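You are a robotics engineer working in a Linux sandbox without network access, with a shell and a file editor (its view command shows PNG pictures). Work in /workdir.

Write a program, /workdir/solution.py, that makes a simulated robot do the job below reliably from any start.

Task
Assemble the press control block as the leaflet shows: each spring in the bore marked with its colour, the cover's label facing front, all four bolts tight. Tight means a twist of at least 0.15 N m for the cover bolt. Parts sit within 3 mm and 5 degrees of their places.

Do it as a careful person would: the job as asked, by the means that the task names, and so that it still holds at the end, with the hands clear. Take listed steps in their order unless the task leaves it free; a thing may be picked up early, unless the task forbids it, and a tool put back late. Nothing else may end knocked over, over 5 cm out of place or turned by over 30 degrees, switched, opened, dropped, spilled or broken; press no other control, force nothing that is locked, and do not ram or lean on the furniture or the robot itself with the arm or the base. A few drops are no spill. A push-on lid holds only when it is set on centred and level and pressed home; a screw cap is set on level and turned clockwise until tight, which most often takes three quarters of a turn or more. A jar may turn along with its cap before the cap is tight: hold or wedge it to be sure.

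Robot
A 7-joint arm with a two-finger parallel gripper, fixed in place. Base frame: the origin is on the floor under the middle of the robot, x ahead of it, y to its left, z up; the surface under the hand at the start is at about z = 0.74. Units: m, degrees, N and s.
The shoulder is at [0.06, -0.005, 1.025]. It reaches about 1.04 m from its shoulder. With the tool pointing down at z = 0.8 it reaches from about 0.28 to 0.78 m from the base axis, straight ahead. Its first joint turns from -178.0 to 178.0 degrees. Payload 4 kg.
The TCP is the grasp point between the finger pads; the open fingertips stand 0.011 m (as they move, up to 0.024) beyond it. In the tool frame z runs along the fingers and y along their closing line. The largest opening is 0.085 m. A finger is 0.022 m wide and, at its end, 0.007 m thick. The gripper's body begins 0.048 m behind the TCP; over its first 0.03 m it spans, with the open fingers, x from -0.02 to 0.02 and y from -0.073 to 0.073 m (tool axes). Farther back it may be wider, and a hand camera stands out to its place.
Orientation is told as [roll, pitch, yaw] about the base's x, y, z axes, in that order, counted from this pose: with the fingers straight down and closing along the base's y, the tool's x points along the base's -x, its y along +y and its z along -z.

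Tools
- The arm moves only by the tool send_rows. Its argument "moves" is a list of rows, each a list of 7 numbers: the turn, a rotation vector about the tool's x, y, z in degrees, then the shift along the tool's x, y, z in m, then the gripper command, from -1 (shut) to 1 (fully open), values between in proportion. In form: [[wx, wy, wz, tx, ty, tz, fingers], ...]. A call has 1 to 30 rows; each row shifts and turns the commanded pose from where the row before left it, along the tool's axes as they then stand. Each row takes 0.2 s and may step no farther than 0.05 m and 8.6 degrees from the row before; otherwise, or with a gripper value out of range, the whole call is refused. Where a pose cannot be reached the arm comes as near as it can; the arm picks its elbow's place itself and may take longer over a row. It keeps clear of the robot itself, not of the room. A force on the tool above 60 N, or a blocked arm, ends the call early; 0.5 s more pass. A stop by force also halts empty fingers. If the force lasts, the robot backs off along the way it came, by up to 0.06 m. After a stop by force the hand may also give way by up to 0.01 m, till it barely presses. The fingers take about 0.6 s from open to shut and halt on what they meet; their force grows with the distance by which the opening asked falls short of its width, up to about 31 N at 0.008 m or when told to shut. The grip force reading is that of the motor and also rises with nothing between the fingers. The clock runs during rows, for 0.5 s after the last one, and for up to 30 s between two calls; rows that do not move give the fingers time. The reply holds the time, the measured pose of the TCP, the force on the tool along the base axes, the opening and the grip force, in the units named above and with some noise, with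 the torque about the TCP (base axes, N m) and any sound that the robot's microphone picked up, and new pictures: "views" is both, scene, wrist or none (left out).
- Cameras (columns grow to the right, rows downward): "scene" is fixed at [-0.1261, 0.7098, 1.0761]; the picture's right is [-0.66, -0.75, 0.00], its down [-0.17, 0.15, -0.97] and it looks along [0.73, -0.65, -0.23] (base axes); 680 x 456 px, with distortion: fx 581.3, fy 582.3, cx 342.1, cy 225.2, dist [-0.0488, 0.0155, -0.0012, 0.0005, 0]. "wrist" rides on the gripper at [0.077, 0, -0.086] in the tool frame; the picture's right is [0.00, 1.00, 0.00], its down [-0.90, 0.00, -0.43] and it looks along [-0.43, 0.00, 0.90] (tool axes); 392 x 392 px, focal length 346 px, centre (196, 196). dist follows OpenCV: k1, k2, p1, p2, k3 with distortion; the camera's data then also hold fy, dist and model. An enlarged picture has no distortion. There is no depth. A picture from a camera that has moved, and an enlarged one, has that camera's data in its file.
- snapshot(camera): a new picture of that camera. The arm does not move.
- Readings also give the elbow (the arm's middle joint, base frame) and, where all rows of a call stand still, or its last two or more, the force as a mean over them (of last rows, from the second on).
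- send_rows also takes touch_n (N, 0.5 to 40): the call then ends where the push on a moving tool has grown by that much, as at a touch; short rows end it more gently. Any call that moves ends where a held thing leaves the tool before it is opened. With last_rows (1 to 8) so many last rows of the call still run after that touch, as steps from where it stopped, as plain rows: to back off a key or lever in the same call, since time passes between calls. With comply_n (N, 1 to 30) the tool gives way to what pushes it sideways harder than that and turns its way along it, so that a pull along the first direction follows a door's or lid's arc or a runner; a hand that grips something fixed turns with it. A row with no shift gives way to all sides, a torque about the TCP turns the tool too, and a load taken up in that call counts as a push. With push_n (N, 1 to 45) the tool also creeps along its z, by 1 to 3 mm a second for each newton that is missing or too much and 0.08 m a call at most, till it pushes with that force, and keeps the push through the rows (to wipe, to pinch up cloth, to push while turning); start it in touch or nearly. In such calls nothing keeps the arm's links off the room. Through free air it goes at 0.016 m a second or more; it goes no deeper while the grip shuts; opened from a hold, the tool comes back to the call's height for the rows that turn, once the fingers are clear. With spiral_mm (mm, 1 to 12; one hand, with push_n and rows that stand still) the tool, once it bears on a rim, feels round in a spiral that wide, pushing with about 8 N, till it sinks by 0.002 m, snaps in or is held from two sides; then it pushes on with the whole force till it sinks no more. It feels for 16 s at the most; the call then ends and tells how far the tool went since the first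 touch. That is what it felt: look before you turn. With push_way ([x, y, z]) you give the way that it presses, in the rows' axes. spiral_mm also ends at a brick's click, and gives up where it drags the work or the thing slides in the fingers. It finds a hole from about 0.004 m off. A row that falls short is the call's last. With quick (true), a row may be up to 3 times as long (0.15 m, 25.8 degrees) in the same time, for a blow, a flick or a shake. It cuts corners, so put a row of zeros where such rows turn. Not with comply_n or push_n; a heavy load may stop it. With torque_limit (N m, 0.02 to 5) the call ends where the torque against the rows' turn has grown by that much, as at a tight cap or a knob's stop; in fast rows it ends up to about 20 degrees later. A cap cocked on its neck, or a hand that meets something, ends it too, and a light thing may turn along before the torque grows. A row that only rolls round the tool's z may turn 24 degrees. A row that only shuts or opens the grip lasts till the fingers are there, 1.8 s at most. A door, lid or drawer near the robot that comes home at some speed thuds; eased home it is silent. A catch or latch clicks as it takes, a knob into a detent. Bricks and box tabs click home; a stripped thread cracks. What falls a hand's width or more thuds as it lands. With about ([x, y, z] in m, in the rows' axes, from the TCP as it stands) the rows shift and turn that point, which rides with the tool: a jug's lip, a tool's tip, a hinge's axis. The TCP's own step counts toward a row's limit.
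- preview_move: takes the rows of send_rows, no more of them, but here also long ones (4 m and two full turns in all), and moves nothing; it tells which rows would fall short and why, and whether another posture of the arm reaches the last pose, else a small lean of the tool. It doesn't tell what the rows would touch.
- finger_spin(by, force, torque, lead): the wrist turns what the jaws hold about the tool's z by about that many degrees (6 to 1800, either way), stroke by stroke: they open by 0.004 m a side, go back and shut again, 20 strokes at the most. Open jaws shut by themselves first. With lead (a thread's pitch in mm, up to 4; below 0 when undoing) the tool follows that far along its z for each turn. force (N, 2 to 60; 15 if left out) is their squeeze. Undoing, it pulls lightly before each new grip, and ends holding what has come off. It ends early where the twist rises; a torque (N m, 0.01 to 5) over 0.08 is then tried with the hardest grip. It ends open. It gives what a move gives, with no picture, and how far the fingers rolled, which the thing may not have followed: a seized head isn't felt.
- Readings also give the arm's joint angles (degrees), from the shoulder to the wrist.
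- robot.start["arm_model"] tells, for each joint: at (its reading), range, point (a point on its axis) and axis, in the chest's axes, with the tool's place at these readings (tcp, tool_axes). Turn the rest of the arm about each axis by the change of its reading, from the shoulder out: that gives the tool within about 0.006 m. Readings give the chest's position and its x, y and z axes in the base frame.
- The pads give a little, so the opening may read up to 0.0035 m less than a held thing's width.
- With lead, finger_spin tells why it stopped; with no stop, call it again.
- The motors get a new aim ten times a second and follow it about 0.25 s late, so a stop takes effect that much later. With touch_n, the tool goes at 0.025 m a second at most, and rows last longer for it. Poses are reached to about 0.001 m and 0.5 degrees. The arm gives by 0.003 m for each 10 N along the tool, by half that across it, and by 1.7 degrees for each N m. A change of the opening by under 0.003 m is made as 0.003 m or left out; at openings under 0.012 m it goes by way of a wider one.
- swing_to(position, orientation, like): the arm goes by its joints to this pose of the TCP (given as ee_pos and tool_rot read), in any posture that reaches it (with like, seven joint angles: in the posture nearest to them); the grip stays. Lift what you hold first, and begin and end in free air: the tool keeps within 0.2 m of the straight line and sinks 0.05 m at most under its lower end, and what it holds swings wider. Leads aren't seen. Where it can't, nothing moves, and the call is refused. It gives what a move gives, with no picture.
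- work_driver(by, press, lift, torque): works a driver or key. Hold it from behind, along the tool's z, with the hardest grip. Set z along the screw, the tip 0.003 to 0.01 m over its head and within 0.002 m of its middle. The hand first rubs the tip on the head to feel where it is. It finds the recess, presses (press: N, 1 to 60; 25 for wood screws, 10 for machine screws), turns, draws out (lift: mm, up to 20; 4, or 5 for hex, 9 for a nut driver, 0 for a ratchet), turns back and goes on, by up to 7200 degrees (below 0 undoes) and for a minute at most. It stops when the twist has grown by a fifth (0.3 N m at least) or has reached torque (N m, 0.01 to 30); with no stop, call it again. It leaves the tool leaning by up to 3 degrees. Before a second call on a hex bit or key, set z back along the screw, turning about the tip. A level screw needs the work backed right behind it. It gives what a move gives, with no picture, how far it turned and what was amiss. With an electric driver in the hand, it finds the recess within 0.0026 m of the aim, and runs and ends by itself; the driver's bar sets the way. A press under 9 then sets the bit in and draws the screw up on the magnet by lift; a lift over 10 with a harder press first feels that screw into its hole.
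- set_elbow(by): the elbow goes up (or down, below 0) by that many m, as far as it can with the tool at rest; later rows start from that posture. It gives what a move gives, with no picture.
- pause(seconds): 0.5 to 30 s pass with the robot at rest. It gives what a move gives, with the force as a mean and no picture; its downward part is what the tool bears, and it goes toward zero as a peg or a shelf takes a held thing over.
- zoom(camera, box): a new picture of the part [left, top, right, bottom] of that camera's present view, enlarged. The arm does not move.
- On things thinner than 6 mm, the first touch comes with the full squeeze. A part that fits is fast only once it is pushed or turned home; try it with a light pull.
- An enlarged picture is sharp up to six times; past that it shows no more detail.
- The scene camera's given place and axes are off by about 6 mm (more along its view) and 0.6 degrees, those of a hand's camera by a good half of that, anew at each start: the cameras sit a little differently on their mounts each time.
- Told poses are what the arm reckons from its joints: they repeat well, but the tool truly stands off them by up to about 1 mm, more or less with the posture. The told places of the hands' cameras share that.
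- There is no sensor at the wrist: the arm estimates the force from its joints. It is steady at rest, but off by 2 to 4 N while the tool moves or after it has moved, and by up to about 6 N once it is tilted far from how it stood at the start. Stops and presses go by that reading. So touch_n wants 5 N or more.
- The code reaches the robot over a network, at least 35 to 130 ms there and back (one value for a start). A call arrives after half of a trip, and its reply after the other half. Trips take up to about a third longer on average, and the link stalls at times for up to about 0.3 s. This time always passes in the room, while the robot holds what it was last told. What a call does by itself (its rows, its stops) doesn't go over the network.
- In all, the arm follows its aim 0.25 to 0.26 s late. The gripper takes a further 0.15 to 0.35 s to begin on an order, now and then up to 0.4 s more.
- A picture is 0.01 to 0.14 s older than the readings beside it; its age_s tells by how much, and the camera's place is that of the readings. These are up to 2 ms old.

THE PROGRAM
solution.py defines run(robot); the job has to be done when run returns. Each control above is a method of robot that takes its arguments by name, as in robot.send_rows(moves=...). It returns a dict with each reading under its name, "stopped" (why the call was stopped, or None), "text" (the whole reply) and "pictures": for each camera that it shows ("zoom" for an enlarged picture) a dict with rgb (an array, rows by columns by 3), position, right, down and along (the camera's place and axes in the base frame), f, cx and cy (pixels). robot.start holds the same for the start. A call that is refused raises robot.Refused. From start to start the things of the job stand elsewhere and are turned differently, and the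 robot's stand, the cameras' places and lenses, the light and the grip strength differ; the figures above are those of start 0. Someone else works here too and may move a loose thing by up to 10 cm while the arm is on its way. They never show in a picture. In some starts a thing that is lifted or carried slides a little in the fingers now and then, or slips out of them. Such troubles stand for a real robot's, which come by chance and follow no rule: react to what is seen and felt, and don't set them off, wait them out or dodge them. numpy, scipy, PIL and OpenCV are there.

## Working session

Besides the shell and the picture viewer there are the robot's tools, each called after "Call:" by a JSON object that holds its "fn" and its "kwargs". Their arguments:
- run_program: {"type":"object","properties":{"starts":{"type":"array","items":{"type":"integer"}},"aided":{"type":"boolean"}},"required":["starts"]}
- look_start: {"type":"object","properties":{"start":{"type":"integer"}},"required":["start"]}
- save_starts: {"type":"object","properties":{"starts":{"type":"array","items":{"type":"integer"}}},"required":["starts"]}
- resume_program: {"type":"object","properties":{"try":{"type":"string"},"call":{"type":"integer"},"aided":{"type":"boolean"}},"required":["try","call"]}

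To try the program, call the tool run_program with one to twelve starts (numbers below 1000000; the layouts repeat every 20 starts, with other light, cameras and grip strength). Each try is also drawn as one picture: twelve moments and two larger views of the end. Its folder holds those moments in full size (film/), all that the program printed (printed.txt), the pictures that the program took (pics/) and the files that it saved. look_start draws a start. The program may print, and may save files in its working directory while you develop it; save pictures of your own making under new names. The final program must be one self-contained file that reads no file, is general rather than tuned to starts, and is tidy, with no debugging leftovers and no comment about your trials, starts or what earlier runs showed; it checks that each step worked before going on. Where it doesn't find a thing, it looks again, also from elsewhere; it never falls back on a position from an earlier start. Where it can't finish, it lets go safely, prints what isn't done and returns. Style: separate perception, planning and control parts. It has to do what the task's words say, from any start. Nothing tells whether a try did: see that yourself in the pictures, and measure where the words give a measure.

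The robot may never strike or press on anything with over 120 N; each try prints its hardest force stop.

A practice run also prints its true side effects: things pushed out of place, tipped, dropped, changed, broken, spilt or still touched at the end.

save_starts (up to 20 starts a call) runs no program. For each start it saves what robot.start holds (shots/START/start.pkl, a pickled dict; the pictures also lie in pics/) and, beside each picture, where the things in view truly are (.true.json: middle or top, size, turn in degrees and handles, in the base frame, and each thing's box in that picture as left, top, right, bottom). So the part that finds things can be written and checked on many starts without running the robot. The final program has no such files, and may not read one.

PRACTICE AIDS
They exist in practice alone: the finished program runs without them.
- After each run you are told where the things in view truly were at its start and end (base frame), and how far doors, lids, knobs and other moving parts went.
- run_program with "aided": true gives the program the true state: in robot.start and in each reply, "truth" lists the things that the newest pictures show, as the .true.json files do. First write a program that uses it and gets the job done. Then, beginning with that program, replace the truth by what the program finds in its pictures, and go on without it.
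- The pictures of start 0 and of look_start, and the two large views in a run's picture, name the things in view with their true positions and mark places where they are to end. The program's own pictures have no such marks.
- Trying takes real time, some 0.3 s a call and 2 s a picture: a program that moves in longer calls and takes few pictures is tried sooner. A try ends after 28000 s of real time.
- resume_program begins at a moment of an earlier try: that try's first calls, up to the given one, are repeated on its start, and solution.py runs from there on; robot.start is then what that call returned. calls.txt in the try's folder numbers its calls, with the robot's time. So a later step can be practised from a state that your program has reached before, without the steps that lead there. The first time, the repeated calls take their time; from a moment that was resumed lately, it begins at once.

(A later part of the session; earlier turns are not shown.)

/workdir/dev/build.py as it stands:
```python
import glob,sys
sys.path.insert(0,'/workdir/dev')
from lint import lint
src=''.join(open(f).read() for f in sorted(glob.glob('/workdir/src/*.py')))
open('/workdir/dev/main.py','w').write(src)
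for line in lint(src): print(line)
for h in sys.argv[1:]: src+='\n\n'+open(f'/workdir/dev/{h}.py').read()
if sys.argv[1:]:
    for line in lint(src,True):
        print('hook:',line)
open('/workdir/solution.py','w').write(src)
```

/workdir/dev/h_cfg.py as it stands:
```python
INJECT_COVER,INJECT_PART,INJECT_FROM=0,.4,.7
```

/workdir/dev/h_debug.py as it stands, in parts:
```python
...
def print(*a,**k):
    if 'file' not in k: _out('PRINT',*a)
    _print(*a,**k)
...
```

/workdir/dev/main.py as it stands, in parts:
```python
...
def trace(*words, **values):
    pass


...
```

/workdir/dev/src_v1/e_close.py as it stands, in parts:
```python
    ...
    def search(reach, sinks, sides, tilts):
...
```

Call:
{"fn": "run_program", "kwargs": {"starts": [124,125,126,127,128,129,130,131,132,133,134,135]}}

```text
start 124: the program ran to its end; ended at 1114 s after 759 calls; force stops 0; side effects: none; picture: runs/048_start124/film.png
truly, at the start (base frame, m): valve cage middle [0.576, 0.399, 0.767], turned 100.0 degrees; hollow poppet middle [0.718, 0.225, 0.767], turned 0.0 degrees; green poppet spring middle [0.655, 0.285, 0.766], turned -90.0 degrees; valve cage middle [0.763, 0.167, 0.767], turned -109.0 degrees; hollow poppet middle [0.434, 0.207, 0.767], turned 50.0 degrees; red poppet spring middle [0.655, 0.377, 0.766], turned -90.0 degrees; valve cage middle [0.805, 0.391, 0.767], turned -85.0 degrees; hollow poppet middle [0.746, 0.113, 0.767], turned -20.0 degrees; blue poppet spring middle [0.655, 0.331, 0.766], turned -90.0 degrees; dowel pin middle [0.485, -0.132, 0.755], turned 161.0 degrees; dowel pin middle [0.77, -0.204, 0.755], turned -71.0 degrees; brass orifice middle [0.708, 0.12, 0.752], turned 136.0 degrees; blue control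 cover middle [0.602, -0.117, 0.756], turned -103.0 degrees; cover bolt middle [0.675, -0.21, 0.771], turned -90.0 degrees; cover bolt middle [0.675, -0.252, 0.771], turned -90.0 degrees; cover bolt middle [0.675, -0.294, 0.771], turned -90.0 degrees
truly, at the end (base frame, m): blue control cover middle [0.63, 0.1, 0.812], turned -90.0 degrees; cover bolt middle [0.612, 0.183, 0.809], turned 44.0 degrees; cover bolt middle [0.612, 0.019, 0.809], turned 33.0 degrees; cover bolt middle [0.648, 0.183, 0.809], turned 95.0 degrees; cover bolt middle [0.648, 0.018, 0.809], turned -28.0 degrees; steel press block middle [0.63, 0.1, 0.768], turned -90.0 degrees; red hex key middle [0.585, -0.31, 0.785], turned -90.0 degrees
cage in the green bore: it slipped out of the fingers
The block is assembled.
sim 1114 real 1313 pics 98

start 125: the program ran to its end; ended at 1005 s after 660 calls; force stops 0; side effects: none; picture: runs/048_start125/film.png
truly, at the start (base frame, m): valve cage middle [0.687, 0.406, 0.767], turned -149.0 degrees; hollow poppet middle [0.544, 0.595, 0.767], turned -139.0 degrees; green poppet spring middle [0.538, 0.254, 0.759], turned -110.0 degrees; valve cage middle [0.512, 0.523, 0.767], turned -61.0 degrees; hollow poppet middle [0.443, 0.126, 0.767], turned 120.0 degrees; red poppet spring middle [0.605, 0.377, 0.766], turned -90.0 degrees; valve cage middle [0.674, 0.284, 0.767], turned -93.0 degrees; hollow poppet middle [0.768, 0.463, 0.767], turned -158.0 degrees; blue poppet spring middle [0.605, 0.331, 0.766], turned -90.0 degrees; dowel pin middle [0.65, 0.002, 0.755], turned -107.0 degrees; dowel pin middle [0.613, -0.05, 0.755], turned -60.0 degrees; brass orifice middle [0.638, -0.377, 0.752], turned 131.0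 degrees; blue control cover middle [0.438, -0.046, 0.756], turned -123.0 degrees; cover bolt middle [0.625, -0.21, 0.771], turned -90.0 degrees; cover bolt middle [0.625, -0.252, 0.771], turned -90.0 degrees; cover bolt middle [0.625, -0.294, 0.771], turned -90.0 degrees
truly, at the end (base frame, m): blue control cover middle [0.58, 0.1, 0.812], turned -90.0 degrees; cover bolt middle [0.598, 0.018, 0.809], turned -177.0 degrees; cover bolt middle [0.562, 0.182, 0.809], turned 50.0 degrees; cover bolt middle [0.562, 0.018, 0.809], turned -107.0 degrees; cover bolt middle [0.598, 0.182, 0.809], turned 43.0 degrees; steel press block middle [0.58, 0.1, 0.768], turned -90.0 degrees; press control leaflet middle [0.853, 0.14, 0.873], turned -78.0 degrees; red hex key middle [0.535, -0.31, 0.785], turned -90.0 degrees
The block is assembled.
sim 1005 real 1097 pics 82

start 126: the program ran to its end; ended at 1002 s after 680 calls; force stops 0; side effects: none; picture: runs/048_start126/film.png
truly, at the start (base frame, m): valve cage middle [0.407, 0.229, 0.767], turned 117.0 degrees; hollow poppet middle [0.499, 0.453, 0.767], turned 177.0 degrees; green poppet spring middle [0.67, 0.181, 0.759], turned -107.0 degrees; valve cage middle [0.38, 0.425, 0.767], turned -97.0 degrees; hollow poppet middle [0.558, 0.258, 0.767], turned 51.0 degrees; red poppet spring middle [0.605, 0.327, 0.766], turned -90.0 degrees; valve cage middle [0.683, 0.286, 0.767], turned -138.0 degrees; hollow poppet middle [0.654, 0.517, 0.767], turned 85.0 degrees; blue poppet spring middle [0.605, 0.281, 0.766], turned -90.0 degrees; dowel pin middle [0.721, -0.32, 0.755], turned -54.0 degrees; dowel pin middle [0.67, 0.149, 0.755], turned 125.0 degrees; brass orifice middle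 [0.682, -0.037, 0.752], turned 113.0 degrees; blue control cover middle [0.516, -0.163, 0.756], turned 95.0 degrees; cover bolt middle [0.625, -0.26, 0.771], turned -90.0 degrees; cover bolt middle [0.625, -0.302, 0.771], turned -90.0 degrees; cover bolt middle [0.625, -0.344, 0.771], turned -90.0 degrees
truly, at the end (base frame, m): blue control cover middle [0.58, 0.05, 0.812], turned -90.0 degrees; cover bolt middle [0.598, -0.032, 0.809], turned -176.0 degrees; cover bolt middle [0.562, 0.132, 0.809], turned 32.0 degrees; cover bolt middle [0.562, -0.032, 0.809], turned -131.0 degrees; cover bolt middle [0.598, 0.132, 0.809], turned 39.0 degrees; steel press block middle [0.58, 0.05, 0.768], turned -90.0 degrees; press control leaflet middle [0.867, 0.178, 0.873], turned -80.0 degrees; red hex key middle [0.535, -0.36, 0.785], turned -90.0 degrees
The block is assembled.
sim 1002 real 1044 pics 81

start 127: the program ran to its end; ended at 966 s after 647 calls; force stops 0; side effects: none; picture: runs/048_start127/film.png
truly, at the start (base frame, m): valve cage middle [0.451, 0.154, 0.767], turned 176.0 degrees; hollow poppet middle [0.445, 0.226, 0.767], turned -38.0 degrees; green poppet spring middle [0.605, 0.285, 0.766], turned -90.0 degrees; valve cage middle [0.685, 0.273, 0.767], turned 15.0 degrees; hollow poppet middle [0.692, 0.215, 0.767], turned 8.0 degrees; red poppet spring middle [0.605, 0.377, 0.766], turned -90.0 degrees; valve cage middle [0.447, 0.297, 0.767], turned 36.0 degrees; hollow poppet middle [0.674, 0.115, 0.767], turned -88.0 degrees; blue poppet spring middle [0.605, 0.331, 0.766], turned -90.0 degrees; dowel pin middle [0.476, -0.084, 0.755], turned 34.0 degrees; dowel pin middle [0.452, -0.015, 0.755],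 turned 103.0 degrees; brass orifice middle [0.651, -0.083, 0.752], turned -115.0 degrees; blue control cover middle [0.561, -0.128, 0.756], turned -93.0 degrees; cover bolt middle [0.625, -0.21, 0.771], turned -90.0 degrees; cover bolt middle [0.625, -0.252, 0.771], turned -90.0 degrees; cover bolt middle [0.625, -0.294, 0.771], turned -90.0 degrees
truly, at the end (base frame, m): blue control cover middle [0.58, 0.1, 0.812], turned -90.0 degrees; cover bolt middle [0.598, 0.018, 0.809], turned 166.0 degrees; cover bolt middle [0.562, 0.182, 0.809], turned 53.0 degrees; cover bolt middle [0.562, 0.018, 0.809], turned 44.0 degrees; cover bolt middle [0.598, 0.182, 0.809], turned 44.0 degrees; steel press block middle [0.58, 0.1, 0.768], turned -90.0 degrees; press control leaflet middle [0.863, 0.235, 0.873], turned -83.0 degrees; red hex key middle [0.535, -0.31, 0.785], turned -90.0 degrees
The block is assembled.
sim 966 real 1009 pics 81

start 128: the program ran to its end; ended at 933 s after 632 calls; force stops 0; side effects: none; picture: runs/048_start128/film.png
truly, at the start (base frame, m): valve cage middle [0.387, 0.285, 0.767], turned 139.0 degrees; hollow poppet middle [0.464, 0.42, 0.767], turned -42.0 degrees; green poppet spring middle [0.605, 0.335, 0.766], turned -90.0 degrees; valve cage middle [0.742, 0.383, 0.767], turned 144.0 degrees; hollow poppet middle [0.743, 0.452, 0.767], turned 40.0 degrees; red poppet spring middle [0.605, 0.427, 0.766], turned -90.0 degrees; valve cage middle [0.481, 0.24, 0.767], turned 133.0 degrees; hollow poppet middle [0.378, 0.419, 0.767], turned -22.0 degrees; blue poppet spring middle [0.605, 0.381, 0.766], turned -90.0 degrees; dowel pin middle [0.6, 0.009, 0.755], turned -46.0 degrees; dowel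 pin middle [0.474, -0.027, 0.755], turned 169.0 degrees; brass orifice middle [0.488, -0.082, 0.752], turned -172.0 degrees; blue control cover middle [0.559, -0.113, 0.756], turned -83.0 degrees; cover bolt middle [0.625, -0.16, 0.771], turned -90.0 degrees; cover bolt middle [0.625, -0.202, 0.771], turned -90.0 degrees; cover bolt middle [0.625, -0.244, 0.771], turned -90.0 degrees
truly, at the end (base frame, m): blue control cover middle [0.579, 0.151, 0.812], turned -90.0 degrees; cover bolt middle [0.598, 0.068, 0.809], turned 96.0 degrees; cover bolt middle [0.561, 0.232, 0.809], turned 48.0 degrees; cover bolt middle [0.562, 0.068, 0.809], turned 94.0 degrees; cover bolt middle [0.597, 0.232, 0.809], turned 55.0 degrees; press control leaflet middle [0.769, 0.028, 0.873], turned -96.0 degrees; steel press block middle [0.58, 0.15, 0.768], turned -90.0 degrees; red hex key middle [0.535, -0.26, 0.785], turned -90.0 degrees
The block is assembled.
sim 933 real 1015 pics 81

start 129: the program ran to its end; ended at 1306 s after 898 calls; force stops 0; side effects: none; picture: runs/048_start129/film.png
truly, at the start (base frame, m): valve cage middle [0.511, 0.368, 0.767], turned -15.0 degrees; hollow poppet middle [0.859, 0.316, 0.767], turned 68.0 degrees; green poppet spring middle [0.66, 0.148, 0.759], turned 67.0 degrees; valve cage middle [0.51, 0.0, 0.767], turned -27.0 degrees; hollow poppet middle [0.624, 0.182, 0.767], turned 76.0 degrees; red poppet spring middle [0.655, 0.277, 0.766], turned -90.0 degrees; valve cage middle [0.756, 0.13, 0.767], turned 7.0 degrees; hollow poppet middle [0.391, 0.138, 0.767], turned -83.0 degrees; blue poppet spring middle [0.655, 0.231, 0.766], turned -90.0 degrees; dowel pin middle [0.727, -0.046,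 0.755], turned 55.0 degrees; dowel pin middle [0.766, -0.46, 0.755], turned -121.0 degrees; brass orifice middle [0.764, 0.016, 0.752], turned -36.0 degrees; blue control cover middle [0.467, -0.134, 0.756], turned -123.0 degrees; cover bolt middle [0.675, -0.31, 0.771], turned -90.0 degrees; cover bolt middle [0.675, -0.352, 0.771], turned -90.0 degrees; cover bolt middle [0.675, -0.394, 0.771], turned -90.0 degrees
truly, at the end (base frame, m): blue control cover middle [0.63, 0.0, 0.812], turned -90.0 degrees; cover bolt middle [0.648, 0.082, 0.809], turned 68.0 degrees; cover bolt middle [0.612, 0.082, 0.809], turned 16.0 degrees; cover bolt middle [0.612, -0.082, 0.809], turned -133.0 degrees; cover bolt middle [0.648, -0.082, 0.809], turned -97.0 degrees; steel press block middle [0.63, 0.0, 0.768], turned -90.0 degrees; press control leaflet middle [0.949, -0.032, 0.873], turned -106.0 degrees; red hex key middle [0.585, -0.41, 0.785], turned -90.0 degrees
cage in the blue bore: it slipped out of the fingers
cage in the blue bore: it slipped out of the fingers
red spring: it slipped out of the fingers
The block is assembled.
sim 1306 real 1391 pics 138

start 130: the program ran to its end; ended at 966 s after 668 calls; force stops 0; side effects: none; picture: runs/048_start130/film.png
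truly, at the start (base frame, m): valve cage middle [0.498, 0.19, 0.767], turned -52.0 degrees; hollow poppet middle [0.568, 0.539, 0.767], turned -42.0 degrees; green poppet spring middle [0.684, 0.178, 0.759], turned -160.0 degrees; valve cage middle [0.444, 0.356, 0.767], turned 46.0 degrees; hollow poppet middle [0.48, 0.083, 0.767], turned 124.0 degrees; red poppet spring middle [0.605, 0.327, 0.766], turned -90.0 degrees; valve cage middle [0.705, 0.321, 0.767], turned 6.0 degrees; hollow poppet middle [0.388, 0.324, 0.767], turned 2.0 degrees; blue poppet spring middle [0.605, 0.281, 0.766], turned -90.0 degrees; dowel pin middle [0.47, -0.08, 0.755], turned 89.0 degrees; dowel pin middle [0.709, -0.163, 0.755], turned -70.0 degrees; brass orifice middle [0.493, 0.008, 0.752], turned -127.0 degrees; blue control cover middle [0.505, -0.213, 0.756], turned 61.0 degrees; cover bolt middle [0.625, -0.26, 0.771], turned -90.0 degrees; cover bolt middle [0.625, -0.302, 0.771], turned -90.0 degrees; cover bolt middle [0.625, -0.344, 0.771], turned -90.0 degrees
truly, at the end (base frame, m): blue control cover middle [0.58, 0.05, 0.812], turned -90.0 degrees; cover bolt middle [0.598, -0.032, 0.809], turned -172.0 degrees; cover bolt middle [0.562, 0.132, 0.809], turned 79.0 degrees; cover bolt middle [0.562, -0.032, 0.809], turned -134.0 degrees; cover bolt middle [0.598, 0.132, 0.809], turned 84.0 degrees; steel press block middle [0.58, 0.05, 0.768], turned -90.0 degrees; press control leaflet middle [0.872, 0.144, 0.873], turned -86.0 degrees; red hex key middle [0.535, -0.36, 0.785], turned -90.0 degrees
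The block is assembled.
sim 966 real 1037 pics 82

start 131: the program ran to its end; ended at 1042 s after 694 calls; force stops 0; side effects: none; picture: runs/048_start131/film.png
truly, at the start (base frame, m): valve cage middle [0.701, 0.081, 0.767], turned 44.0 degrees; hollow poppet middle [0.65, 0.55, 0.767], turned 5.0 degrees; green poppet spring middle [0.605, 0.285, 0.766], turned -90.0 degrees; valve cage middle [0.503, 0.128, 0.767], turned -90.0 degrees; hollow poppet middle [0.38, 0.088, 0.767], turned 11.0 degrees; red poppet spring middle [0.605, 0.377, 0.766], turned -90.0 degrees; valve cage middle [0.336, 0.206, 0.767], turned -111.0 degrees; hollow poppet middle [0.45, 0.407, 0.767], turned 91.0 degrees; blue poppet spring middle [0.605, 0.331, 0.766], turned -90.0 degrees; dowel pin middle [0.661, -0.165, 0.755], turned 74.0 degrees; dowel pin middle [0.692, -0.074, 0.755], turned 67.0 degrees; brass orifice middle [0.71, 0.031, 0.752], turned -174.0 degrees; blue control cover middle [0.534, -0.131, 0.756], turned -109.0 degrees; cover bolt middle [0.625, -0.21, 0.771], turned -90.0 degrees; cover bolt middle [0.625, -0.252, 0.771], turned -90.0 degrees; cover bolt middle [0.625, -0.294, 0.771], turned -90.0 degrees
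truly, at the end (base frame, m): blue control cover middle [0.579, 0.1, 0.812], turned -90.0 degrees; cover bolt middle [0.598, 0.018, 0.809], turned -173.0 degrees; cover bolt middle [0.562, 0.182, 0.809], turned 32.0 degrees; cover bolt middle [0.562, 0.018, 0.809], turned -99.0 degrees; cover bolt middle [0.598, 0.182, 0.809], turned 59.0 degrees; steel press block middle [0.58, 0.1, 0.768], turned -90.0 degrees; press control leaflet middle [0.882, 0.188, 0.873], turned -93.0 degrees; red hex key middle [0.535, -0.31, 0.785], turned -90.0 degrees
dowel 2: the dowel is not where it was
The block is assembled.
sim 1042 real 1180 pics 96

start 132: the program ran to its end; ended at 1109 s after 751 calls; force stops 0; side effects: none; picture: runs/048_start132/film.png
truly, at the start (base frame, m): valve cage middle [0.739, 0.388, 0.767], turned -3.0 degrees; hollow poppet middle [0.542, 0.254, 0.767], turned -85.0 degrees; green poppet spring middle [0.605, 0.235, 0.766], turned -90.0 degrees; valve cage middle [0.681, 0.079, 0.767], turned 129.0 degrees; hollow poppet middle [0.539, 0.176, 0.767], turned -176.0 degrees; red poppet spring middle [0.605, 0.327, 0.766], turned -90.0 degrees; valve cage middle [0.743, 0.447, 0.767], turned -110.0 degrees; hollow poppet middle [0.495, 0.199, 0.767], turned 152.0 degrees; blue poppet spring middle [0.605, 0.281, 0.766], turned -90.0 degrees; dowel pin middle [0.498, 0.035, 0.755], turned 150.0 degrees; dowel pin middle [0.594, -0.35, 0.755], turned 38.0 degrees; brass orifice middle [0.709, -0.064, 0.752], turned -85.0 degrees; blue control cover middle [0.482, -0.172, 0.756], turned -62.0 degrees; cover bolt middle [0.625, -0.26, 0.771], turned -90.0 degrees; cover bolt middle [0.625, -0.302, 0.771], turned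 -90.0 degrees; cover bolt middle [0.625, -0.344, 0.771], turned -90.0 degrees
truly, at the end (base frame, m): blue control cover middle [0.58, 0.05, 0.812], turned -90.0 degrees; cover bolt middle [0.598, -0.032, 0.809], turned -179.0 degrees; cover bolt middle [0.562, 0.132, 0.809], turned 42.0 degrees; cover bolt middle [0.562, -0.032, 0.809], turned -129.0 degrees; cover bolt middle [0.598, 0.132, 0.809], turned 40.0 degrees; steel press block middle [0.58, 0.05, 0.768], turned -90.0 degrees; press control leaflet middle [0.875, 0.126, 0.873], turned -100.0 degrees; red hex key middle [0.535, -0.36, 0.785], turned -90.0 degrees
green spring: it slipped out of the fingers
The block is assembled.
sim 1109 real 1172 pics 101

start 133: the program ran to its end; ended at 1009 s after 697 calls; force stops 0; side effects: none; picture: runs/048_start133/film.png
truly, at the start (base frame, m): valve cage middle [0.509, 0.221, 0.767], turned 16.0 degrees; hollow poppet middle [0.656, 0.165, 0.767], turned 132.0 degrees; green poppet spring middle [0.605, 0.135, 0.766], turned -90.0 degrees; valve cage middle [0.666, -0.035, 0.767], turned 150.0 degrees; hollow poppet middle [0.666, 0.114, 0.767], turned -109.0 degrees; red poppet spring middle [0.605, 0.227, 0.766], turned -90.0 degrees; valve cage middle [0.678, 0.47, 0.767], turned -164.0 degrees; hollow poppet middle [0.352, 0.196, 0.767], turned 145.0 degrees; blue poppet spring middle [0.605, 0.181, 0.766], turned -90.0 degrees; dowel pin middle [0.503, -0.069, 0.755], turned 13.0 degrees; dowel pin middle [0.688, -0.096, 0.755], turned 177.0 degrees; brass orifice middle [0.667, -0.317, 0.752], turned 99.0 degrees; blue control cover middle [0.443, -0.31, 0.756], turned -153.0 degrees; cover bolt middle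 [0.625, -0.36, 0.771], turned -90.0 degrees; cover bolt middle [0.625, -0.402, 0.771], turned -90.0 degrees; cover bolt middle [0.625, -0.444, 0.771], turned -90.0 degrees
truly, at the end (base frame, m): blue control cover middle [0.58, -0.05, 0.812], turned -90.0 degrees; cover bolt middle [0.562, -0.132, 0.809], turned -100.0 degrees; cover bolt middle [0.598, 0.032, 0.809], turned -139.0 degrees; cover bolt middle [0.562, 0.032, 0.809], turned 50.0 degrees; cover bolt middle [0.598, -0.132, 0.809], turned -143.0 degrees; steel press block middle [0.58, -0.05, 0.768], turned -90.0 degrees; press control leaflet middle [0.867, -0.032, 0.873], turned -101.0 degrees; red hex key middle [0.535, -0.46, 0.785], turned -90.0 degrees
The block is assembled.
sim 1009 real 1069 pics 81

start 134: the program ran to its end; ended at 1288 s after 878 calls; force stops 0; side effects: none; picture: runs/048_start134/film.png
truly, at the start (base frame, m): valve cage middle [0.689, 0.15, 0.767], turned -140.0 degrees; hollow poppet middle [0.745, 0.555, 0.767], turned 119.0 degrees; green poppet spring middle [0.605, 0.335, 0.766], turned -90.0 degrees; valve cage middle [0.545, 0.541, 0.767], turned 156.0 degrees; hollow poppet middle [0.67, 0.427, 0.767], turned -101.0 degrees; red poppet spring middle [0.605, 0.427, 0.766], turned -90.0 degrees; valve cage middle [0.68, 0.26, 0.767], turned -45.0 degrees; hollow poppet middle [0.398, 0.411, 0.767], turned -83.0 degrees; blue poppet spring middle [0.605, 0.381, 0.766], turned -90.0 degrees; dowel pin middle [0.679, -0.059, 0.755], turned -163.0 degrees; dowel pin middle [0.492, 0.08, 0.755], turned -35.0 degrees; brass orifice middle [0.44, 0.091, 0.752], turned 110.0 degrees; blue control cover middle [0.558, -0.064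, 0.756], turned -98.0 degrees; cover bolt middle [0.625, -0.16, 0.771], turned -90.0 degrees; cover bolt middle [0.625, -0.202, 0.771], turned -90.0 degrees; cover bolt middle [0.625, -0.244, 0.771], turned -90.0 degrees
truly, at the end (base frame, m): blue control cover middle [0.579, 0.15, 0.812], turned -90.0 degrees; cover bolt middle [0.598, 0.068, 0.809], turned -120.0 degrees; cover bolt middle [0.562, 0.232, 0.809], turned 20.0 degrees; cover bolt middle [0.562, 0.068, 0.809], turned 47.0 degrees; cover bolt middle [0.598, 0.232, 0.809], turned 54.0 degrees; steel press block middle [0.58, 0.15, 0.768], turned -90.0 degrees; press control leaflet middle [0.883, 0.066, 0.873], turned -89.0 degrees; red hex key middle [0.535, -0.26, 0.785], turned -90.0 degrees
poppet in the red bore: it slipped out of the fingers
orifice: it slipped out of the fingers
bolt 4: it slipped out of the fingers
The block is assembled.
sim 1288 real 1388 pics 141

start 135: the program ran to its end; ended at 985 s after 676 calls; force stops 0; side effects: none; picture: runs/048_start135/film.png
truly, at the start (base frame, m): valve cage middle [0.673, 0.487, 0.767], turned -133.0 degrees; hollow poppet middle [0.345, 0.26, 0.767], turned 147.0 degrees; green poppet spring middle [0.549, 0.336, 0.759], turned -58.0 degrees; valve cage middle [0.463, 0.059, 0.767], turned -35.0 degrees; hollow poppet middle [0.424, 0.349, 0.767], turned 30.0 degrees; red poppet spring middle [0.605, 0.427, 0.766], turned -90.0 degrees; valve cage middle [0.463, 0.243, 0.767], turned -127.0 degrees; hollow poppet middle [0.687, 0.185, 0.767], turned 52.0 degrees; blue poppet spring middle [0.605, 0.381, 0.766], turned -90.0 degrees; dowel pin middle [0.718, -0.249, 0.755], turned 56.0 degrees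; dowel pin middle [0.574, -0.37, 0.755], turned 5.0 degrees; brass orifice middle [0.674, -0.003, 0.752], turned -152.0 degrees; blue control cover middle [0.419, -0.076, 0.756], turned -99.0 degrees; cover bolt middle [0.625, -0.16, 0.771], turned -90.0 degrees; cover bolt middle [0.625, -0.202, 0.771], turned -90.0 degrees; cover bolt middle [0.625, -0.244, 0.771], turned -90.0 degrees
truly, at the end (base frame, m): blue control cover middle [0.58, 0.15, 0.812], turned -91.0 degrees; cover bolt middle [0.598, 0.068, 0.809], turned 2.0 degrees; cover bolt middle [0.562, 0.232, 0.809], turned 42.0 degrees; cover bolt middle [0.562, 0.068, 0.809], turned 51.0 degrees; cover bolt middle [0.598, 0.232, 0.809], turned 48.0 degrees; steel press block middle [0.58, 0.15, 0.768], turned -90.0 degrees; red hex key middle [0.535, -0.26, 0.785], turned -90.0 degrees; press control leaflet middle [0.898, 0.261, 0.873], turned -106.0 degrees
The block is assembled.
sim 985 real 1080 pics 81
```

```bash
cd /workdir; grep -h -E "pressed|short|STOP" runs/04[78]*/trace.txt | grep -v -E "took|set down|cover on|torque|left the tool" | cut -c1-160 | head; echo; python3 - <<'E'
import glob,re,numpy as np
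for key,pat in (('seated',r'seated (\w+) share=([\d.]+) height=([-\d.]+)'),):
    D={}
    for f in glob.glob('runs/04[78]*/trace.txt'):
        for k,s,h in re.findall(pat,open(f).read()): D.setdefault(k,[]).append((float(s),float(h)))
    for k,v in D.items():
        v=np.array(v); print(k,len(v),'share min %.2f'%v[:,0].min(),'height %.1f..%.1f'%(v[:,1].min(),v[:,1].max()))
L=[l for f in glob.glob('runs/04[78]*/trace.txt') for l in open(f)]
e=np.array([float(re.search(r'entry=([-\d.]+)',l)[1]) for l in L if ' insert ' in l]); print('inserts',len(e),'missed',(e<3.5).sum(),np.sort(e)[:12])
s=np.array([float(re.search(r'share=([-\d.]+)',l)[1]) for l in L if ' locate ' in l]); print('locate',len(s),np.sort(s)[:16])
s=np.array([float(re.search(r'share=([-\d.]+)',l)[1]) for l in L if ' hole ' in l]); print('hole',len(s),np.sort(s)[:8])
s=np.array([float(re.search(r'evidence=([-\d.]+)',l)[1]) for l in L if ' label ' in l]); print('label',np.sort(s))
import collections
w=[np.ptp(eval(re.search(r'w=(\[.*?\])',l)[1])) for l in L if ' stroke ' in l]; print(np.histogram(w,[0,.2,.3,.4,.5,.6,.7,.8,1,2]))
E
```

```text
cage 72 share min 0.70 height -1.9..1.1
poppet 72 share min 0.74 height -1.4..1.7
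orifice 24 share min 0.87 height -0.8..0.8
dowel 48 share min 0.74 height -1.1..1.2
bolt 192 share min 0.69 height -1.1..3.1
inserts 393 missed 9 [1.66 2.   2.02 2.24 2.31 2.4  2.61 2.88 3.13 3.89 4.02 4.48]
locate 499 [0.   0.   0.   0.   0.   0.03 0.57 0.57 0.58 0.61 0.61 0.62 0.62 0.62
 0.62 0.62]
hole 96 [0.78 0.8  0.85 0.88 0.92 0.95 0.95 0.95]
label [-0.34 -0.31 -0.31 -0.31  0.22  0.23  0.24  0.3   0.3   0.3   0.31  0.31
  0.31  0.31  0.31  0.32  0.32  0.33  0.33  0.33  0.33  0.33  0.34  0.34
  0.35]
(array([394,   1,   4,   6,   4,   8,   7,   8, 169]), array([0. , 0.2, 0.3, 0.4, 0.5, 0.6, 0.7, 0.8, 1. , 2. ]))
```

View /workdir/runs/048_start129/film.png

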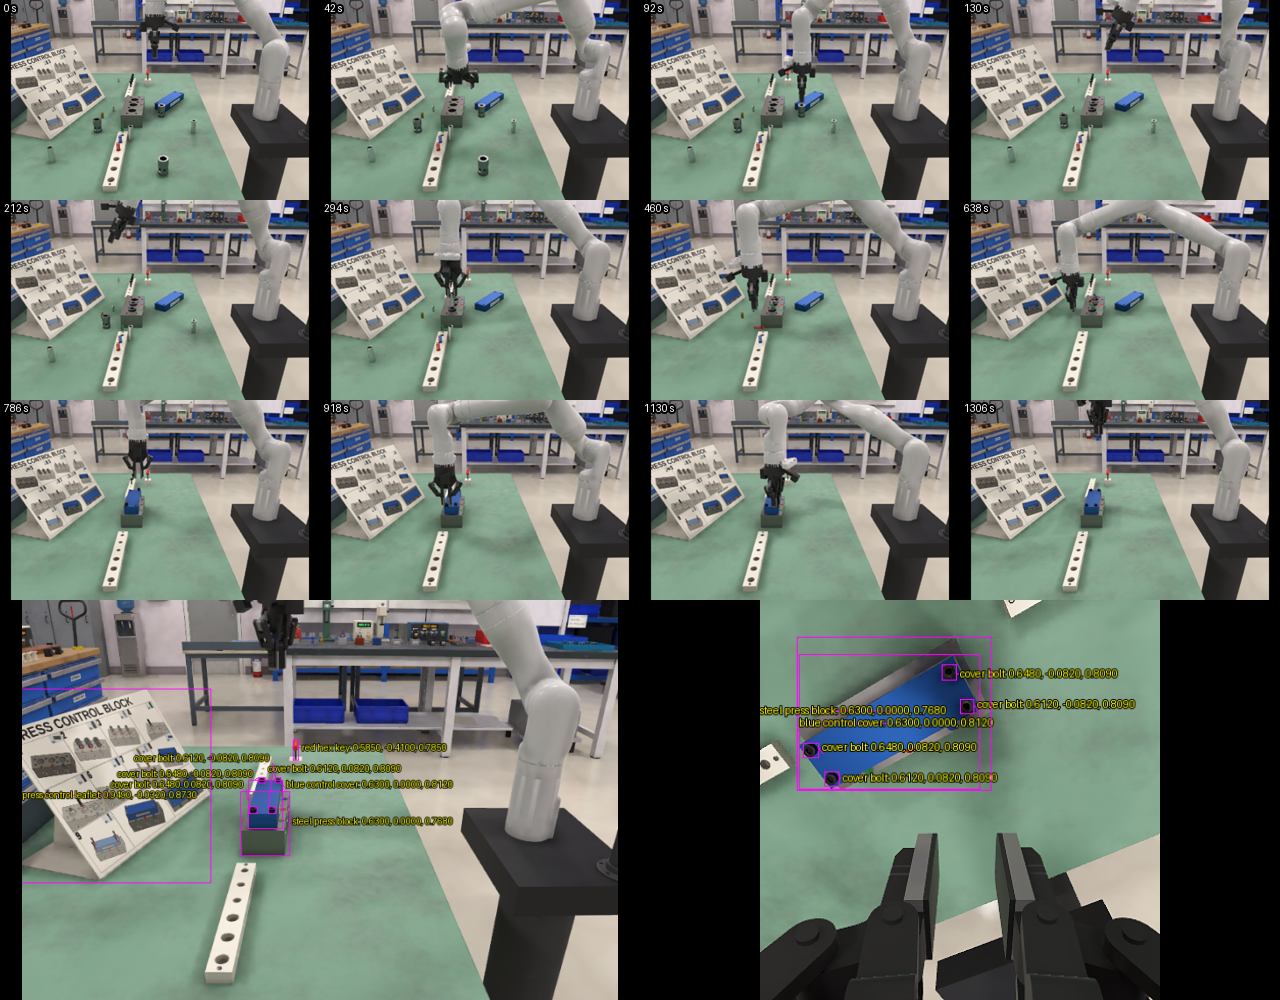

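```bash
cd /workdir; python3 - <<'E'
import glob,re
for f in sorted(glob.glob('runs/04[78]*/trace.txt')):
    L=open(f).read().split('\n'); step=''
    for i,l in enumerate(L):
        if ' STEP ' in l: step=l
        if ' insert ' in l and float(re.search(r'entry=([-\d.]+)',l)[1])<4.6:
            nxt=next((x for x in L[i+1:i+8] if ' insert ' in x or 'seated' in x),'')
            print(f[5:17],step.split('STEP')[1],l.split(' ',2)[2],'->',nxt.split(' ',2)[-1][:40])
E
grep -h -B1 -E "seated bolt.*height=(2\.[5-9]|3)" runs/04[78]*/trace.txt | cut -c1-120
```

```text
047_start113  dowel 1 insert entry=1.66 force=[-0.9, 1.2, -1.3]  -> insert entry=5.73 force=[-0.3, 0.5, 0.1]
047_start116  dowel 2 insert entry=2.31 force=[-0.2, -0.7, 4.7]  -> insert entry=2.02 force=[0.3, -0.5, -1.0
047_start116  dowel 2 insert entry=2.02 force=[0.3, -0.5, -1.0]  -> insert entry=6.64 force=[1.8, 1.9, -0.1]
047_start117  dowel 1 insert entry=3.13 force=[-0.4, 0.1, 1.2]  -> insert entry=2.24 force=[-1.6, 0.6, -1.0
047_start117  dowel 1 insert entry=2.24 force=[-1.6, 0.6, -1.0]  -> insert entry=15.59 force=[0.7, 1.4, 0.0]
047_start120  cage in the green bore insert entry=4.02 force=[-1.1, 1.0, -2.2]  -> seated cage share=0.87 height=-0.05 slop
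047_start120  cage in the red bore insert entry=2.88 force=[1.0, -0.1, -0.7]  -> insert entry=36.09 force=[-0.5, -2.2, 0.
047_start121  dowel 1 insert entry=2.61 force=[1.2, 1.2, -1.5]  -> insert entry=14.89 force=[1.3, 0.0, -2.8
047_start121  dowel 2 insert entry=2.0 force=[1.4, 2.7, 1.5]  -> insert entry=6.31 force=[1.7, 3.3, -0.5]
048_start125  cage in the red bore insert entry=3.89 force=[1.0, -0.5, -2.8]  -> seated cage share=0.8 height=-0.05 slope
048_start127  orifice insert entry=4.48 force=[-0.8, -2.3, 1.6]  -> seated orifice share=0.94 height=-0.54 s
048_start130  orifice insert entry=2.4 force=[-1.5, 1.8, -3.0]  -> insert entry=9.58 force=[-3.1, -1.6, 0.9
435 p63 insert entry=39.0 force=[1.0, -0.9, -0.9] 
438 p64 seated bolt share=0.76 height=3.11 slope=2.06 
--
616 p86 insert entry=39.41 force=[-1.9, 1.8, 0.5] 
620 p87 seated bolt share=0.78 height=2.5 slope=2.07 
```

```bash
cd /workdir; echo "INJECT_COVER,INJECT_PART,INJECT_FROM=0.15,.3,.6" > dev/h_cfg.py; python3 dev/build.py h_debug h_loose h_cfg h_inject; cat dev/h_loose.py
```

```text
_steps=Job.steps
Job.steps=lambda self:_steps(self)[:-4]
ATTEMPTS=4
```

Call:
{"fn": "run_program", "kwargs": {"starts": [21,26,28,30,32,33,35,39], "aided": true}}

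```text
start 21: the program ran to its end; ended at 987 s after 690 calls; force stops 0; side effects: none; picture: runs/049_start21/film.png
truly, at the start (base frame, m): valve cage middle [0.397, 0.27, 0.767], turned 119.0 degrees; hollow poppet middle [0.44, 0.363, 0.767], turned 18.0 degrees; green poppet spring middle [0.659, 0.174, 0.759], turned -38.0 degrees; valve cage middle [0.469, 0.131, 0.767], turned 98.0 degrees; hollow poppet middle [0.493, 0.377, 0.767], turned -101.0 degrees; red poppet spring middle [0.605, 0.327, 0.766], turned -90.0 degrees; valve cage middle [0.537, 0.235, 0.767], turned -142.0 degrees; hollow poppet middle [0.84, 0.381, 0.767], turned -127.0 degrees; blue poppet spring middle [0.605, 0.281, 0.766], turned -90.0 degrees; dowel pin middle [0.458, -0.204, 0.755], turned 56.0 degrees; dowel pin middle [0.585, -0.078, 0.755], turned -1.0 degrees; brass orifice middle [0.558, -0.424, 0.752], turned 96.0 degrees; blue control cover middle [0.553, -0.216, 0.756], turned -82.0 degrees; cover bolt middle [0.625, -0.26, 0.771], turned -90.0 degrees; cover bolt middle [0.625, -0.302, 0.771], turned -90.0 degrees; cover bolt middle [0.625, -0.344, 0.771], turned -90.0 degrees
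truly, at the end (base frame, m): blue control cover middle [0.58, 0.05, 0.812], turned -90.0 degrees; cover bolt middle [0.562, -0.032, 0.814], turned -130.0 degrees; cover bolt middle [0.598, -0.032, 0.814], turned 25.0 degrees; cover bolt middle [0.562, 0.132, 0.814], turned 66.0 degrees; cover bolt middle [0.598, 0.132, 0.814], turned 115.0 degrees; steel press block middle [0.58, 0.05, 0.768], turned -90.0 degrees; press control leaflet middle [0.891, -0.012, 0.873], turned -93.0 degrees; red hex key middle [0.535, -0.36, 0.785], turned -90.0 degrees
cage in the green bore: let go on purpose
dowel 2: let go on purpose
cover: let go on purpose
bolt 1: let go on purpose
The block is assembled.
sim 987 real 969 pics 152

start 26: the program ran to its end; ended at 1570 s after 1034 calls; force stops 0; side effects: none; picture: runs/049_start26/film.png
truly, at the start (base frame, m): valve cage middle [0.407, 0.229, 0.767], turned 117.0 degrees; hollow poppet middle [0.499, 0.453, 0.767], turned 177.0 degrees; green poppet spring middle [0.67, 0.181, 0.759], turned -107.0 degrees; valve cage middle [0.38, 0.425, 0.767], turned -97.0 degrees; hollow poppet middle [0.558, 0.258, 0.767], turned 51.0 degrees; red poppet spring middle [0.605, 0.327, 0.766], turned -90.0 degrees; valve cage middle [0.683, 0.286, 0.767], turned -138.0 degrees; hollow poppet middle [0.654, 0.517, 0.767], turned 85.0 degrees; blue poppet spring middle [0.605, 0.281, 0.766], turned -90.0 degrees; dowel pin middle [0.721, -0.32, 0.755], turned -54.0 degrees; dowel pin middle [0.67, 0.149, 0.755], turned 125.0 degrees; brass orifice middle [0.682, -0.037, 0.752], turned 113.0 degrees; blue control cover middle [0.516, -0.163, 0.756], turned 95.0 degrees; cover bolt middle [0.625, -0.26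, 0.771], turned -90.0 degrees; cover bolt middle [0.625, -0.302, 0.771], turned -90.0 degrees; cover bolt middle [0.625, -0.344, 0.771], turned -90.0 degrees
truly, at the end (base frame, m): blue control cover middle [0.58, 0.05, 0.812], turned -90.0 degrees; cover bolt middle [0.562, -0.032, 0.814], turned -120.0 degrees; cover bolt middle [0.562, 0.132, 0.814], turned 171.0 degrees; cover bolt middle [0.598, -0.032, 0.814], turned -40.0 degrees; cover bolt middle [0.598, 0.132, 0.814], turned 57.0 degrees; steel press block middle [0.58, 0.05, 0.768], turned -90.0 degrees; press control leaflet middle [0.867, 0.178, 0.873], turned -80.0 degrees; red hex key middle [0.535, -0.36, 0.785], turned -90.0 degrees
cage in the red bore: let go on purpose
cage in the red bore: the fingers did not close on it
poppet in the blue bore: let go on purpose
blue spring: let go on purpose
dowel 2: let go on purpose
bolt 2: let go on purpose
bolt 3: let go on purpose
bolt 4: let go on purpose
The block is assembled.
sim 1570 real 1465 pics 250

start 28: the program ran to its end; ended at 928 s after 653 calls; force stops 0; side effects: none; picture: runs/049_start28/film.png
truly, at the start (base frame, m): valve cage middle [0.387, 0.285, 0.767], turned 139.0 degrees; hollow poppet middle [0.464, 0.42, 0.767], turned -42.0 degrees; valve cage middle [0.742, 0.383, 0.767], turned 144.0 degrees; hollow poppet middle [0.743, 0.452, 0.767], turned 40.0 degrees; red poppet spring middle [0.605, 0.427, 0.766], turned -90.0 degrees; valve cage middle [0.481, 0.24, 0.767], turned 133.0 degrees; hollow poppet middle [0.378, 0.419, 0.767], turned -22.0 degrees; blue poppet spring middle [0.605, 0.381, 0.766], turned -90.0 degrees; dowel pin middle [0.6, 0.009, 0.755], turned -46.0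 degrees; dowel pin middle [0.474, -0.027, 0.755], turned 169.0 degrees; brass orifice middle [0.488, -0.082, 0.752], turned -172.0 degrees; blue control cover middle [0.559, -0.113, 0.756], turned -83.0 degrees; cover bolt middle [0.625, -0.16, 0.771], turned -90.0 degrees; cover bolt middle [0.625, -0.202, 0.771], turned -90.0 degrees; cover bolt middle [0.625, -0.244, 0.771], turned -90.0 degrees; cover bolt middle [0.625, -0.286, 0.771], turned -90.0 degrees
truly, at the end (base frame, m): blue control cover middle [0.58, 0.15, 0.812], turned -90.0 degrees; cover bolt middle [0.598, 0.068, 0.814], turned 52.0 degrees; cover bolt middle [0.562, 0.232, 0.814], turned 54.0 degrees; cover bolt middle [0.562, 0.068, 0.814], turned 62.0 degrees; cover bolt middle [0.598, 0.232, 0.814], turned 60.0 degrees; press control leaflet middle [0.783, 0.025, 0.873], turned -97.0 degrees; steel press block middle [0.58, 0.15, 0.768], turned -90.0 degrees; red hex key middle [0.535, -0.26, 0.785], turned -90.0 degrees
cage in the red bore: let go on purpose
cage in the blue bore: the cage is not where it was
dowel 1: let go on purpose
cover: let go on purpose
The block is assembled.
sim 928 real 956 pics 152

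start 30: the program ran to its end; ended at 1020 s after 693 calls; force stops 0; side effects: none; picture: runs/049_start30/film.png
truly, at the start (base frame, m): valve cage middle [0.498, 0.19, 0.767], turned -52.0 degrees; hollow poppet middle [0.568, 0.539, 0.767], turned -42.0 degrees; green poppet spring middle [0.684, 0.178, 0.759], turned -160.0 degrees; valve cage middle [0.444, 0.356, 0.767], turned 46.0 degrees; hollow poppet middle [0.48, 0.083, 0.767], turned 124.0 degrees; red poppet spring middle [0.605, 0.327, 0.766], turned -90.0 degrees; valve cage middle [0.705, 0.321, 0.767], turned 6.0 degrees; hollow poppet middle [0.388, 0.324, 0.767], turned 2.0 degrees; blue poppet spring middle [0.605, 0.281, 0.766], turned -90.0 degrees; dowel pin middle [0.47, -0.08, 0.755], turned 89.0 degrees; dowel pin middle [0.709, -0.163, 0.755], turned -70.0 degrees; brass orifice middle [0.493, 0.008, 0.752], turned -127.0 degrees; blue control cover middle [0.505, -0.213, 0.756], turned 61.0 degrees; cover bolt middle [0.625, -0.26, 0.771], turned -90.0 degrees; cover bolt middle [0.625, -0.302, 0.771], turned -90.0 degrees; cover bolt middle [0.625, -0.344, 0.771], turned -90.0 degrees
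truly, at the end (base frame, m): blue control cover middle [0.58, 0.05, 0.812], turned -90.0 degrees; cover bolt middle [0.598, -0.032, 0.814], turned -157.0 degrees; cover bolt middle [0.562, 0.132, 0.814], turned 50.0 degrees; cover bolt middle [0.562, -0.032, 0.814], turned -105.0 degrees; cover bolt middle [0.598, 0.132, 0.814], turned 60.0 degrees; steel press block middle [0.58, 0.05, 0.768], turned -90.0 degrees; press control leaflet middle [0.872, 0.144, 0.873], turned -86.0 degrees; red hex key middle [0.535, -0.36, 0.785], turned -90.0 degrees
cage in the red bore: let go on purpose
red spring: let go on purpose
dowel 2: let go on purpose
The block is assembled.
sim 1020 real 1035 pics 146

start 32: the program ran to its end; ended at 1315 s after 885 calls; force stops 0; side effects: none; picture: runs/049_start32/film.png
truly, at the start (base frame, m): valve cage middle [0.739, 0.388, 0.767], turned -3.0 degrees; hollow poppet middle [0.542, 0.254, 0.767], turned -85.0 degrees; green poppet spring middle [0.605, 0.235, 0.766], turned -90.0 degrees; valve cage middle [0.681, 0.079, 0.767], turned 129.0 degrees; hollow poppet middle [0.539, 0.176, 0.767], turned -176.0 degrees; red poppet spring middle [0.605, 0.327, 0.766], turned -90.0 degrees; valve cage middle [0.743, 0.447, 0.767], turned -110.0 degrees; hollow poppet middle [0.495, 0.198, 0.767], turned 152.0 degrees; blue poppet spring middle [0.605, 0.281, 0.766], turned -90.0 degrees; dowel pin middle [0.498, 0.035, 0.755], turned 150.0 degrees; dowel pin middle [0.594, -0.35, 0.755], turned 38.0 degrees; brass orifice middle [0.709, -0.064, 0.752], turned -85.0 degrees; blue control cover middle [0.482, -0.172, 0.756], turned -62.0 degrees; cover bolt middle [0.625, -0.26, 0.771], turned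 -90.0 degrees; cover bolt middle [0.625, -0.302, 0.771], turned -90.0 degrees; cover bolt middle [0.625, -0.344, 0.771], turned -90.0 degrees
truly, at the end (base frame, m): blue control cover middle [0.581, 0.05, 0.812], turned -90.0 degrees; cover bolt middle [0.598, -0.032, 0.814], turned -149.0 degrees; cover bolt middle [0.562, 0.132, 0.814], turned 54.0 degrees; cover bolt middle [0.562, -0.032, 0.814], turned -111.0 degrees; cover bolt middle [0.598, 0.132, 0.814], turned 84.0 degrees; steel press block middle [0.58, 0.05, 0.768], turned -90.0 degrees; press control leaflet middle [0.875, 0.126, 0.873], turned -100.0 degrees; red hex key middle [0.535, -0.36, 0.785], turned -90.0 degrees
cage in the green bore: let go on purpose
poppet in the green bore: let go on purpose
poppet in the red bore: let go on purpose
red spring: let go on purpose
bolt 1: let go on purpose
The block is assembled.
sim 1315 real 1236 pics 194

start 33: the program ran to its end; ended at 1107 s after 781 calls; force stops 0; side effects: none; picture: runs/049_start33/film.png
truly, at the start (base frame, m): valve cage middle [0.509, 0.221, 0.767], turned 16.0 degrees; hollow poppet middle [0.656, 0.165, 0.767], turned 132.0 degrees; green poppet spring middle [0.605, 0.135, 0.766], turned -90.0 degrees; valve cage middle [0.666, -0.035, 0.767], turned 150.0 degrees; hollow poppet middle [0.666, 0.114, 0.767], turned -109.0 degrees; red poppet spring middle [0.605, 0.227, 0.766], turned -90.0 degrees; valve cage middle [0.678, 0.47, 0.767], turned -164.0 degrees; hollow poppet middle [0.352, 0.196, 0.767], turned 145.0 degrees; blue poppet spring middle [0.605, 0.181, 0.766], turned -90.0 degrees; dowel pin middle [0.503, -0.069, 0.755], turned 13.0 degrees; dowel pin middle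 [0.688, -0.096, 0.755], turned 177.0 degrees; brass orifice middle [0.667, -0.317, 0.752], turned 99.0 degrees; blue control cover middle [0.443, -0.31, 0.756], turned -153.0 degrees; cover bolt middle [0.625, -0.36, 0.771], turned -90.0 degrees; cover bolt middle [0.625, -0.402, 0.771], turned -90.0 degrees; cover bolt middle [0.625, -0.444, 0.771], turned -90.0 degrees
truly, at the end (base frame, m): blue control cover middle [0.58, -0.05, 0.812], turned -90.0 degrees; cover bolt middle [0.562, -0.132, 0.814], turned -145.0 degrees; cover bolt middle [0.598, 0.032, 0.814], turned -109.0 degrees; cover bolt middle [0.562, 0.032, 0.814], turned 179.0 degrees; cover bolt middle [0.598, -0.132, 0.814], turned -132.0 degrees; steel press block middle [0.58, -0.05, 0.768], turned -90.0 degrees; press control leaflet middle [0.867, -0.032, 0.873], turned -101.0 degrees; red hex key middle [0.535, -0.46, 0.785], turned -90.0 degrees
cage in the red bore: the cage is not where it was
red spring: let go on purpose
dowel 1: let go on purpose
dowel 2: let go on purpose
bolt 3: let go on purpose
The block is assembled.
sim 1107 real 1158 pics 183

start 35: the program ran to its end; ended at 1191 s after 780 calls; force stops 0; side effects: none; picture: runs/049_start35/film.png
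truly, at the start (base frame, m): valve cage middle [0.673, 0.487, 0.767], turned -133.0 degrees; hollow poppet middle [0.345, 0.26, 0.767], turned 147.0 degrees; green poppet spring middle [0.549, 0.336, 0.759], turned -58.0 degrees; valve cage middle [0.463, 0.059, 0.767], turned -35.0 degrees; hollow poppet middle [0.424, 0.349, 0.767], turned 30.0 degrees; red poppet spring middle [0.605, 0.427, 0.766], turned -90.0 degrees; valve cage middle [0.463, 0.243, 0.767], turned -127.0 degrees; hollow poppet middle [0.687, 0.185, 0.767], turned 52.0 degrees; blue poppet spring middle [0.605, 0.381, 0.766], turned -90.0 degrees; dowel pin middle [0.718, -0.249, 0.755], turned 56.0 degrees; dowel pin middle [0.574, -0.37, 0.755], turned 5.0 degrees; brass orifice middle [0.674, -0.003, 0.752], turned -152.0 degrees; blue control cover middle [0.419, -0.076, 0.756], turned -99.0 degrees; cover bolt middle [0.625, -0.16, 0.771], turned -90.0 degrees; cover bolt middle [0.625, -0.202, 0.771], turned -90.0 degrees; cover bolt middle [0.625, -0.244, 0.771], turned -90.0 degrees
truly, at the end (base frame, m): blue control cover middle [0.58, 0.15, 0.812], turned -90.0 degrees; cover bolt middle [0.562, 0.232, 0.814], turned 67.0 degrees; cover bolt middle [0.598, 0.068, 0.814], turned 7.0 degrees; cover bolt middle [0.562, 0.068, 0.814], turned 56.0 degrees; cover bolt middle [0.598, 0.232, 0.814], turned 61.0 degrees; steel press block middle [0.58, 0.15, 0.768], turned -90.0 degrees; red hex key middle [0.535, -0.26, 0.785], turned -90.0 degrees; press control leaflet middle [0.898, 0.261, 0.873], turned -106.0 degrees
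cage in the green bore: the cage is not where it was
poppet in the green bore: let go on purpose
dowel 2: let go on purpose
dowel 2: swing_to was refused: it found no way there; nothing moved
cover: let go on purpose
The block is assembled.
sim 1190 real 1115 pics 168

start 39: the program ran to its end; ended at 1274 s after 881 calls; force stops 0; side effects: none; picture: runs/049_start39/film.png
truly, at the start (base frame, m): valve cage middle [0.271, 0.507, 0.767], turned -36.0 degrees; hollow poppet middle [0.159, 0.54, 0.767], turned 130.0 degrees; green poppet spring middle [0.398, 0.579, 0.759], turned 37.0 degrees; valve cage middle [0.181, 0.651, 0.767], turned 171.0 degrees; hollow poppet middle [0.253, 0.387, 0.767], turned -72.0 degrees; red poppet spring middle [0.267, 0.659, 0.766], turned -45.0 degrees; valve cage middle [0.155, 0.447, 0.767], turned -126.0 degrees; hollow poppet middle [0.315, 0.757, 0.767], turned 134.0 degrees; blue poppet spring middle [0.3, 0.626, 0.766], turned -45.0 degrees; dowel pin middle [0.728, 0.139, 0.755], turned -133.0 degrees; dowel pin middle [0.744, 0.311, 0.755], turned -14.0 degrees; brass orifice middle [0.566, 0.181, 0.752], turned 168.0 degrees; blue control cover middle [0.42, 0.259, 0.756], turned -16.0 degrees; cover bolt middle [0.697, 0.258, 0.771], turned -45.0 degrees; cover bolt middle [0.726, 0.228, 0.771], turned -45.0 degrees; cover bolt middle [0.756, 0.199, 0.771], turned -45.0 degrees
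truly, at the end (base frame, m): blue control cover middle [0.444, 0.443, 0.812], turned -44.0 degrees; cover bolt middle [0.398, 0.513, 0.814], turned 98.0 degrees; cover bolt middle [0.516, 0.399, 0.814], turned -11.0 degrees; cover bolt middle [0.373, 0.487, 0.814], turned 116.0 degrees; cover bolt middle [0.491, 0.373, 0.814], turned -67.0 degrees; steel press block middle [0.444, 0.443, 0.768], turned -44.0 degrees; red hex key middle [0.704, 0.124, 0.785], turned -45.0 degrees
cage in the green bore: let go on purpose
cage in the red bore: let go on purpose
cage in the red bore: the cage is not where it was
poppet in the green bore: let go on purpose
poppet in the green bore: the arm falls short of its pose
poppet in the green bore: the arm falls short of its pose
bolt 4: let go on purpose
The block is assembled.
sim 1274 real 1275 pics 210
```

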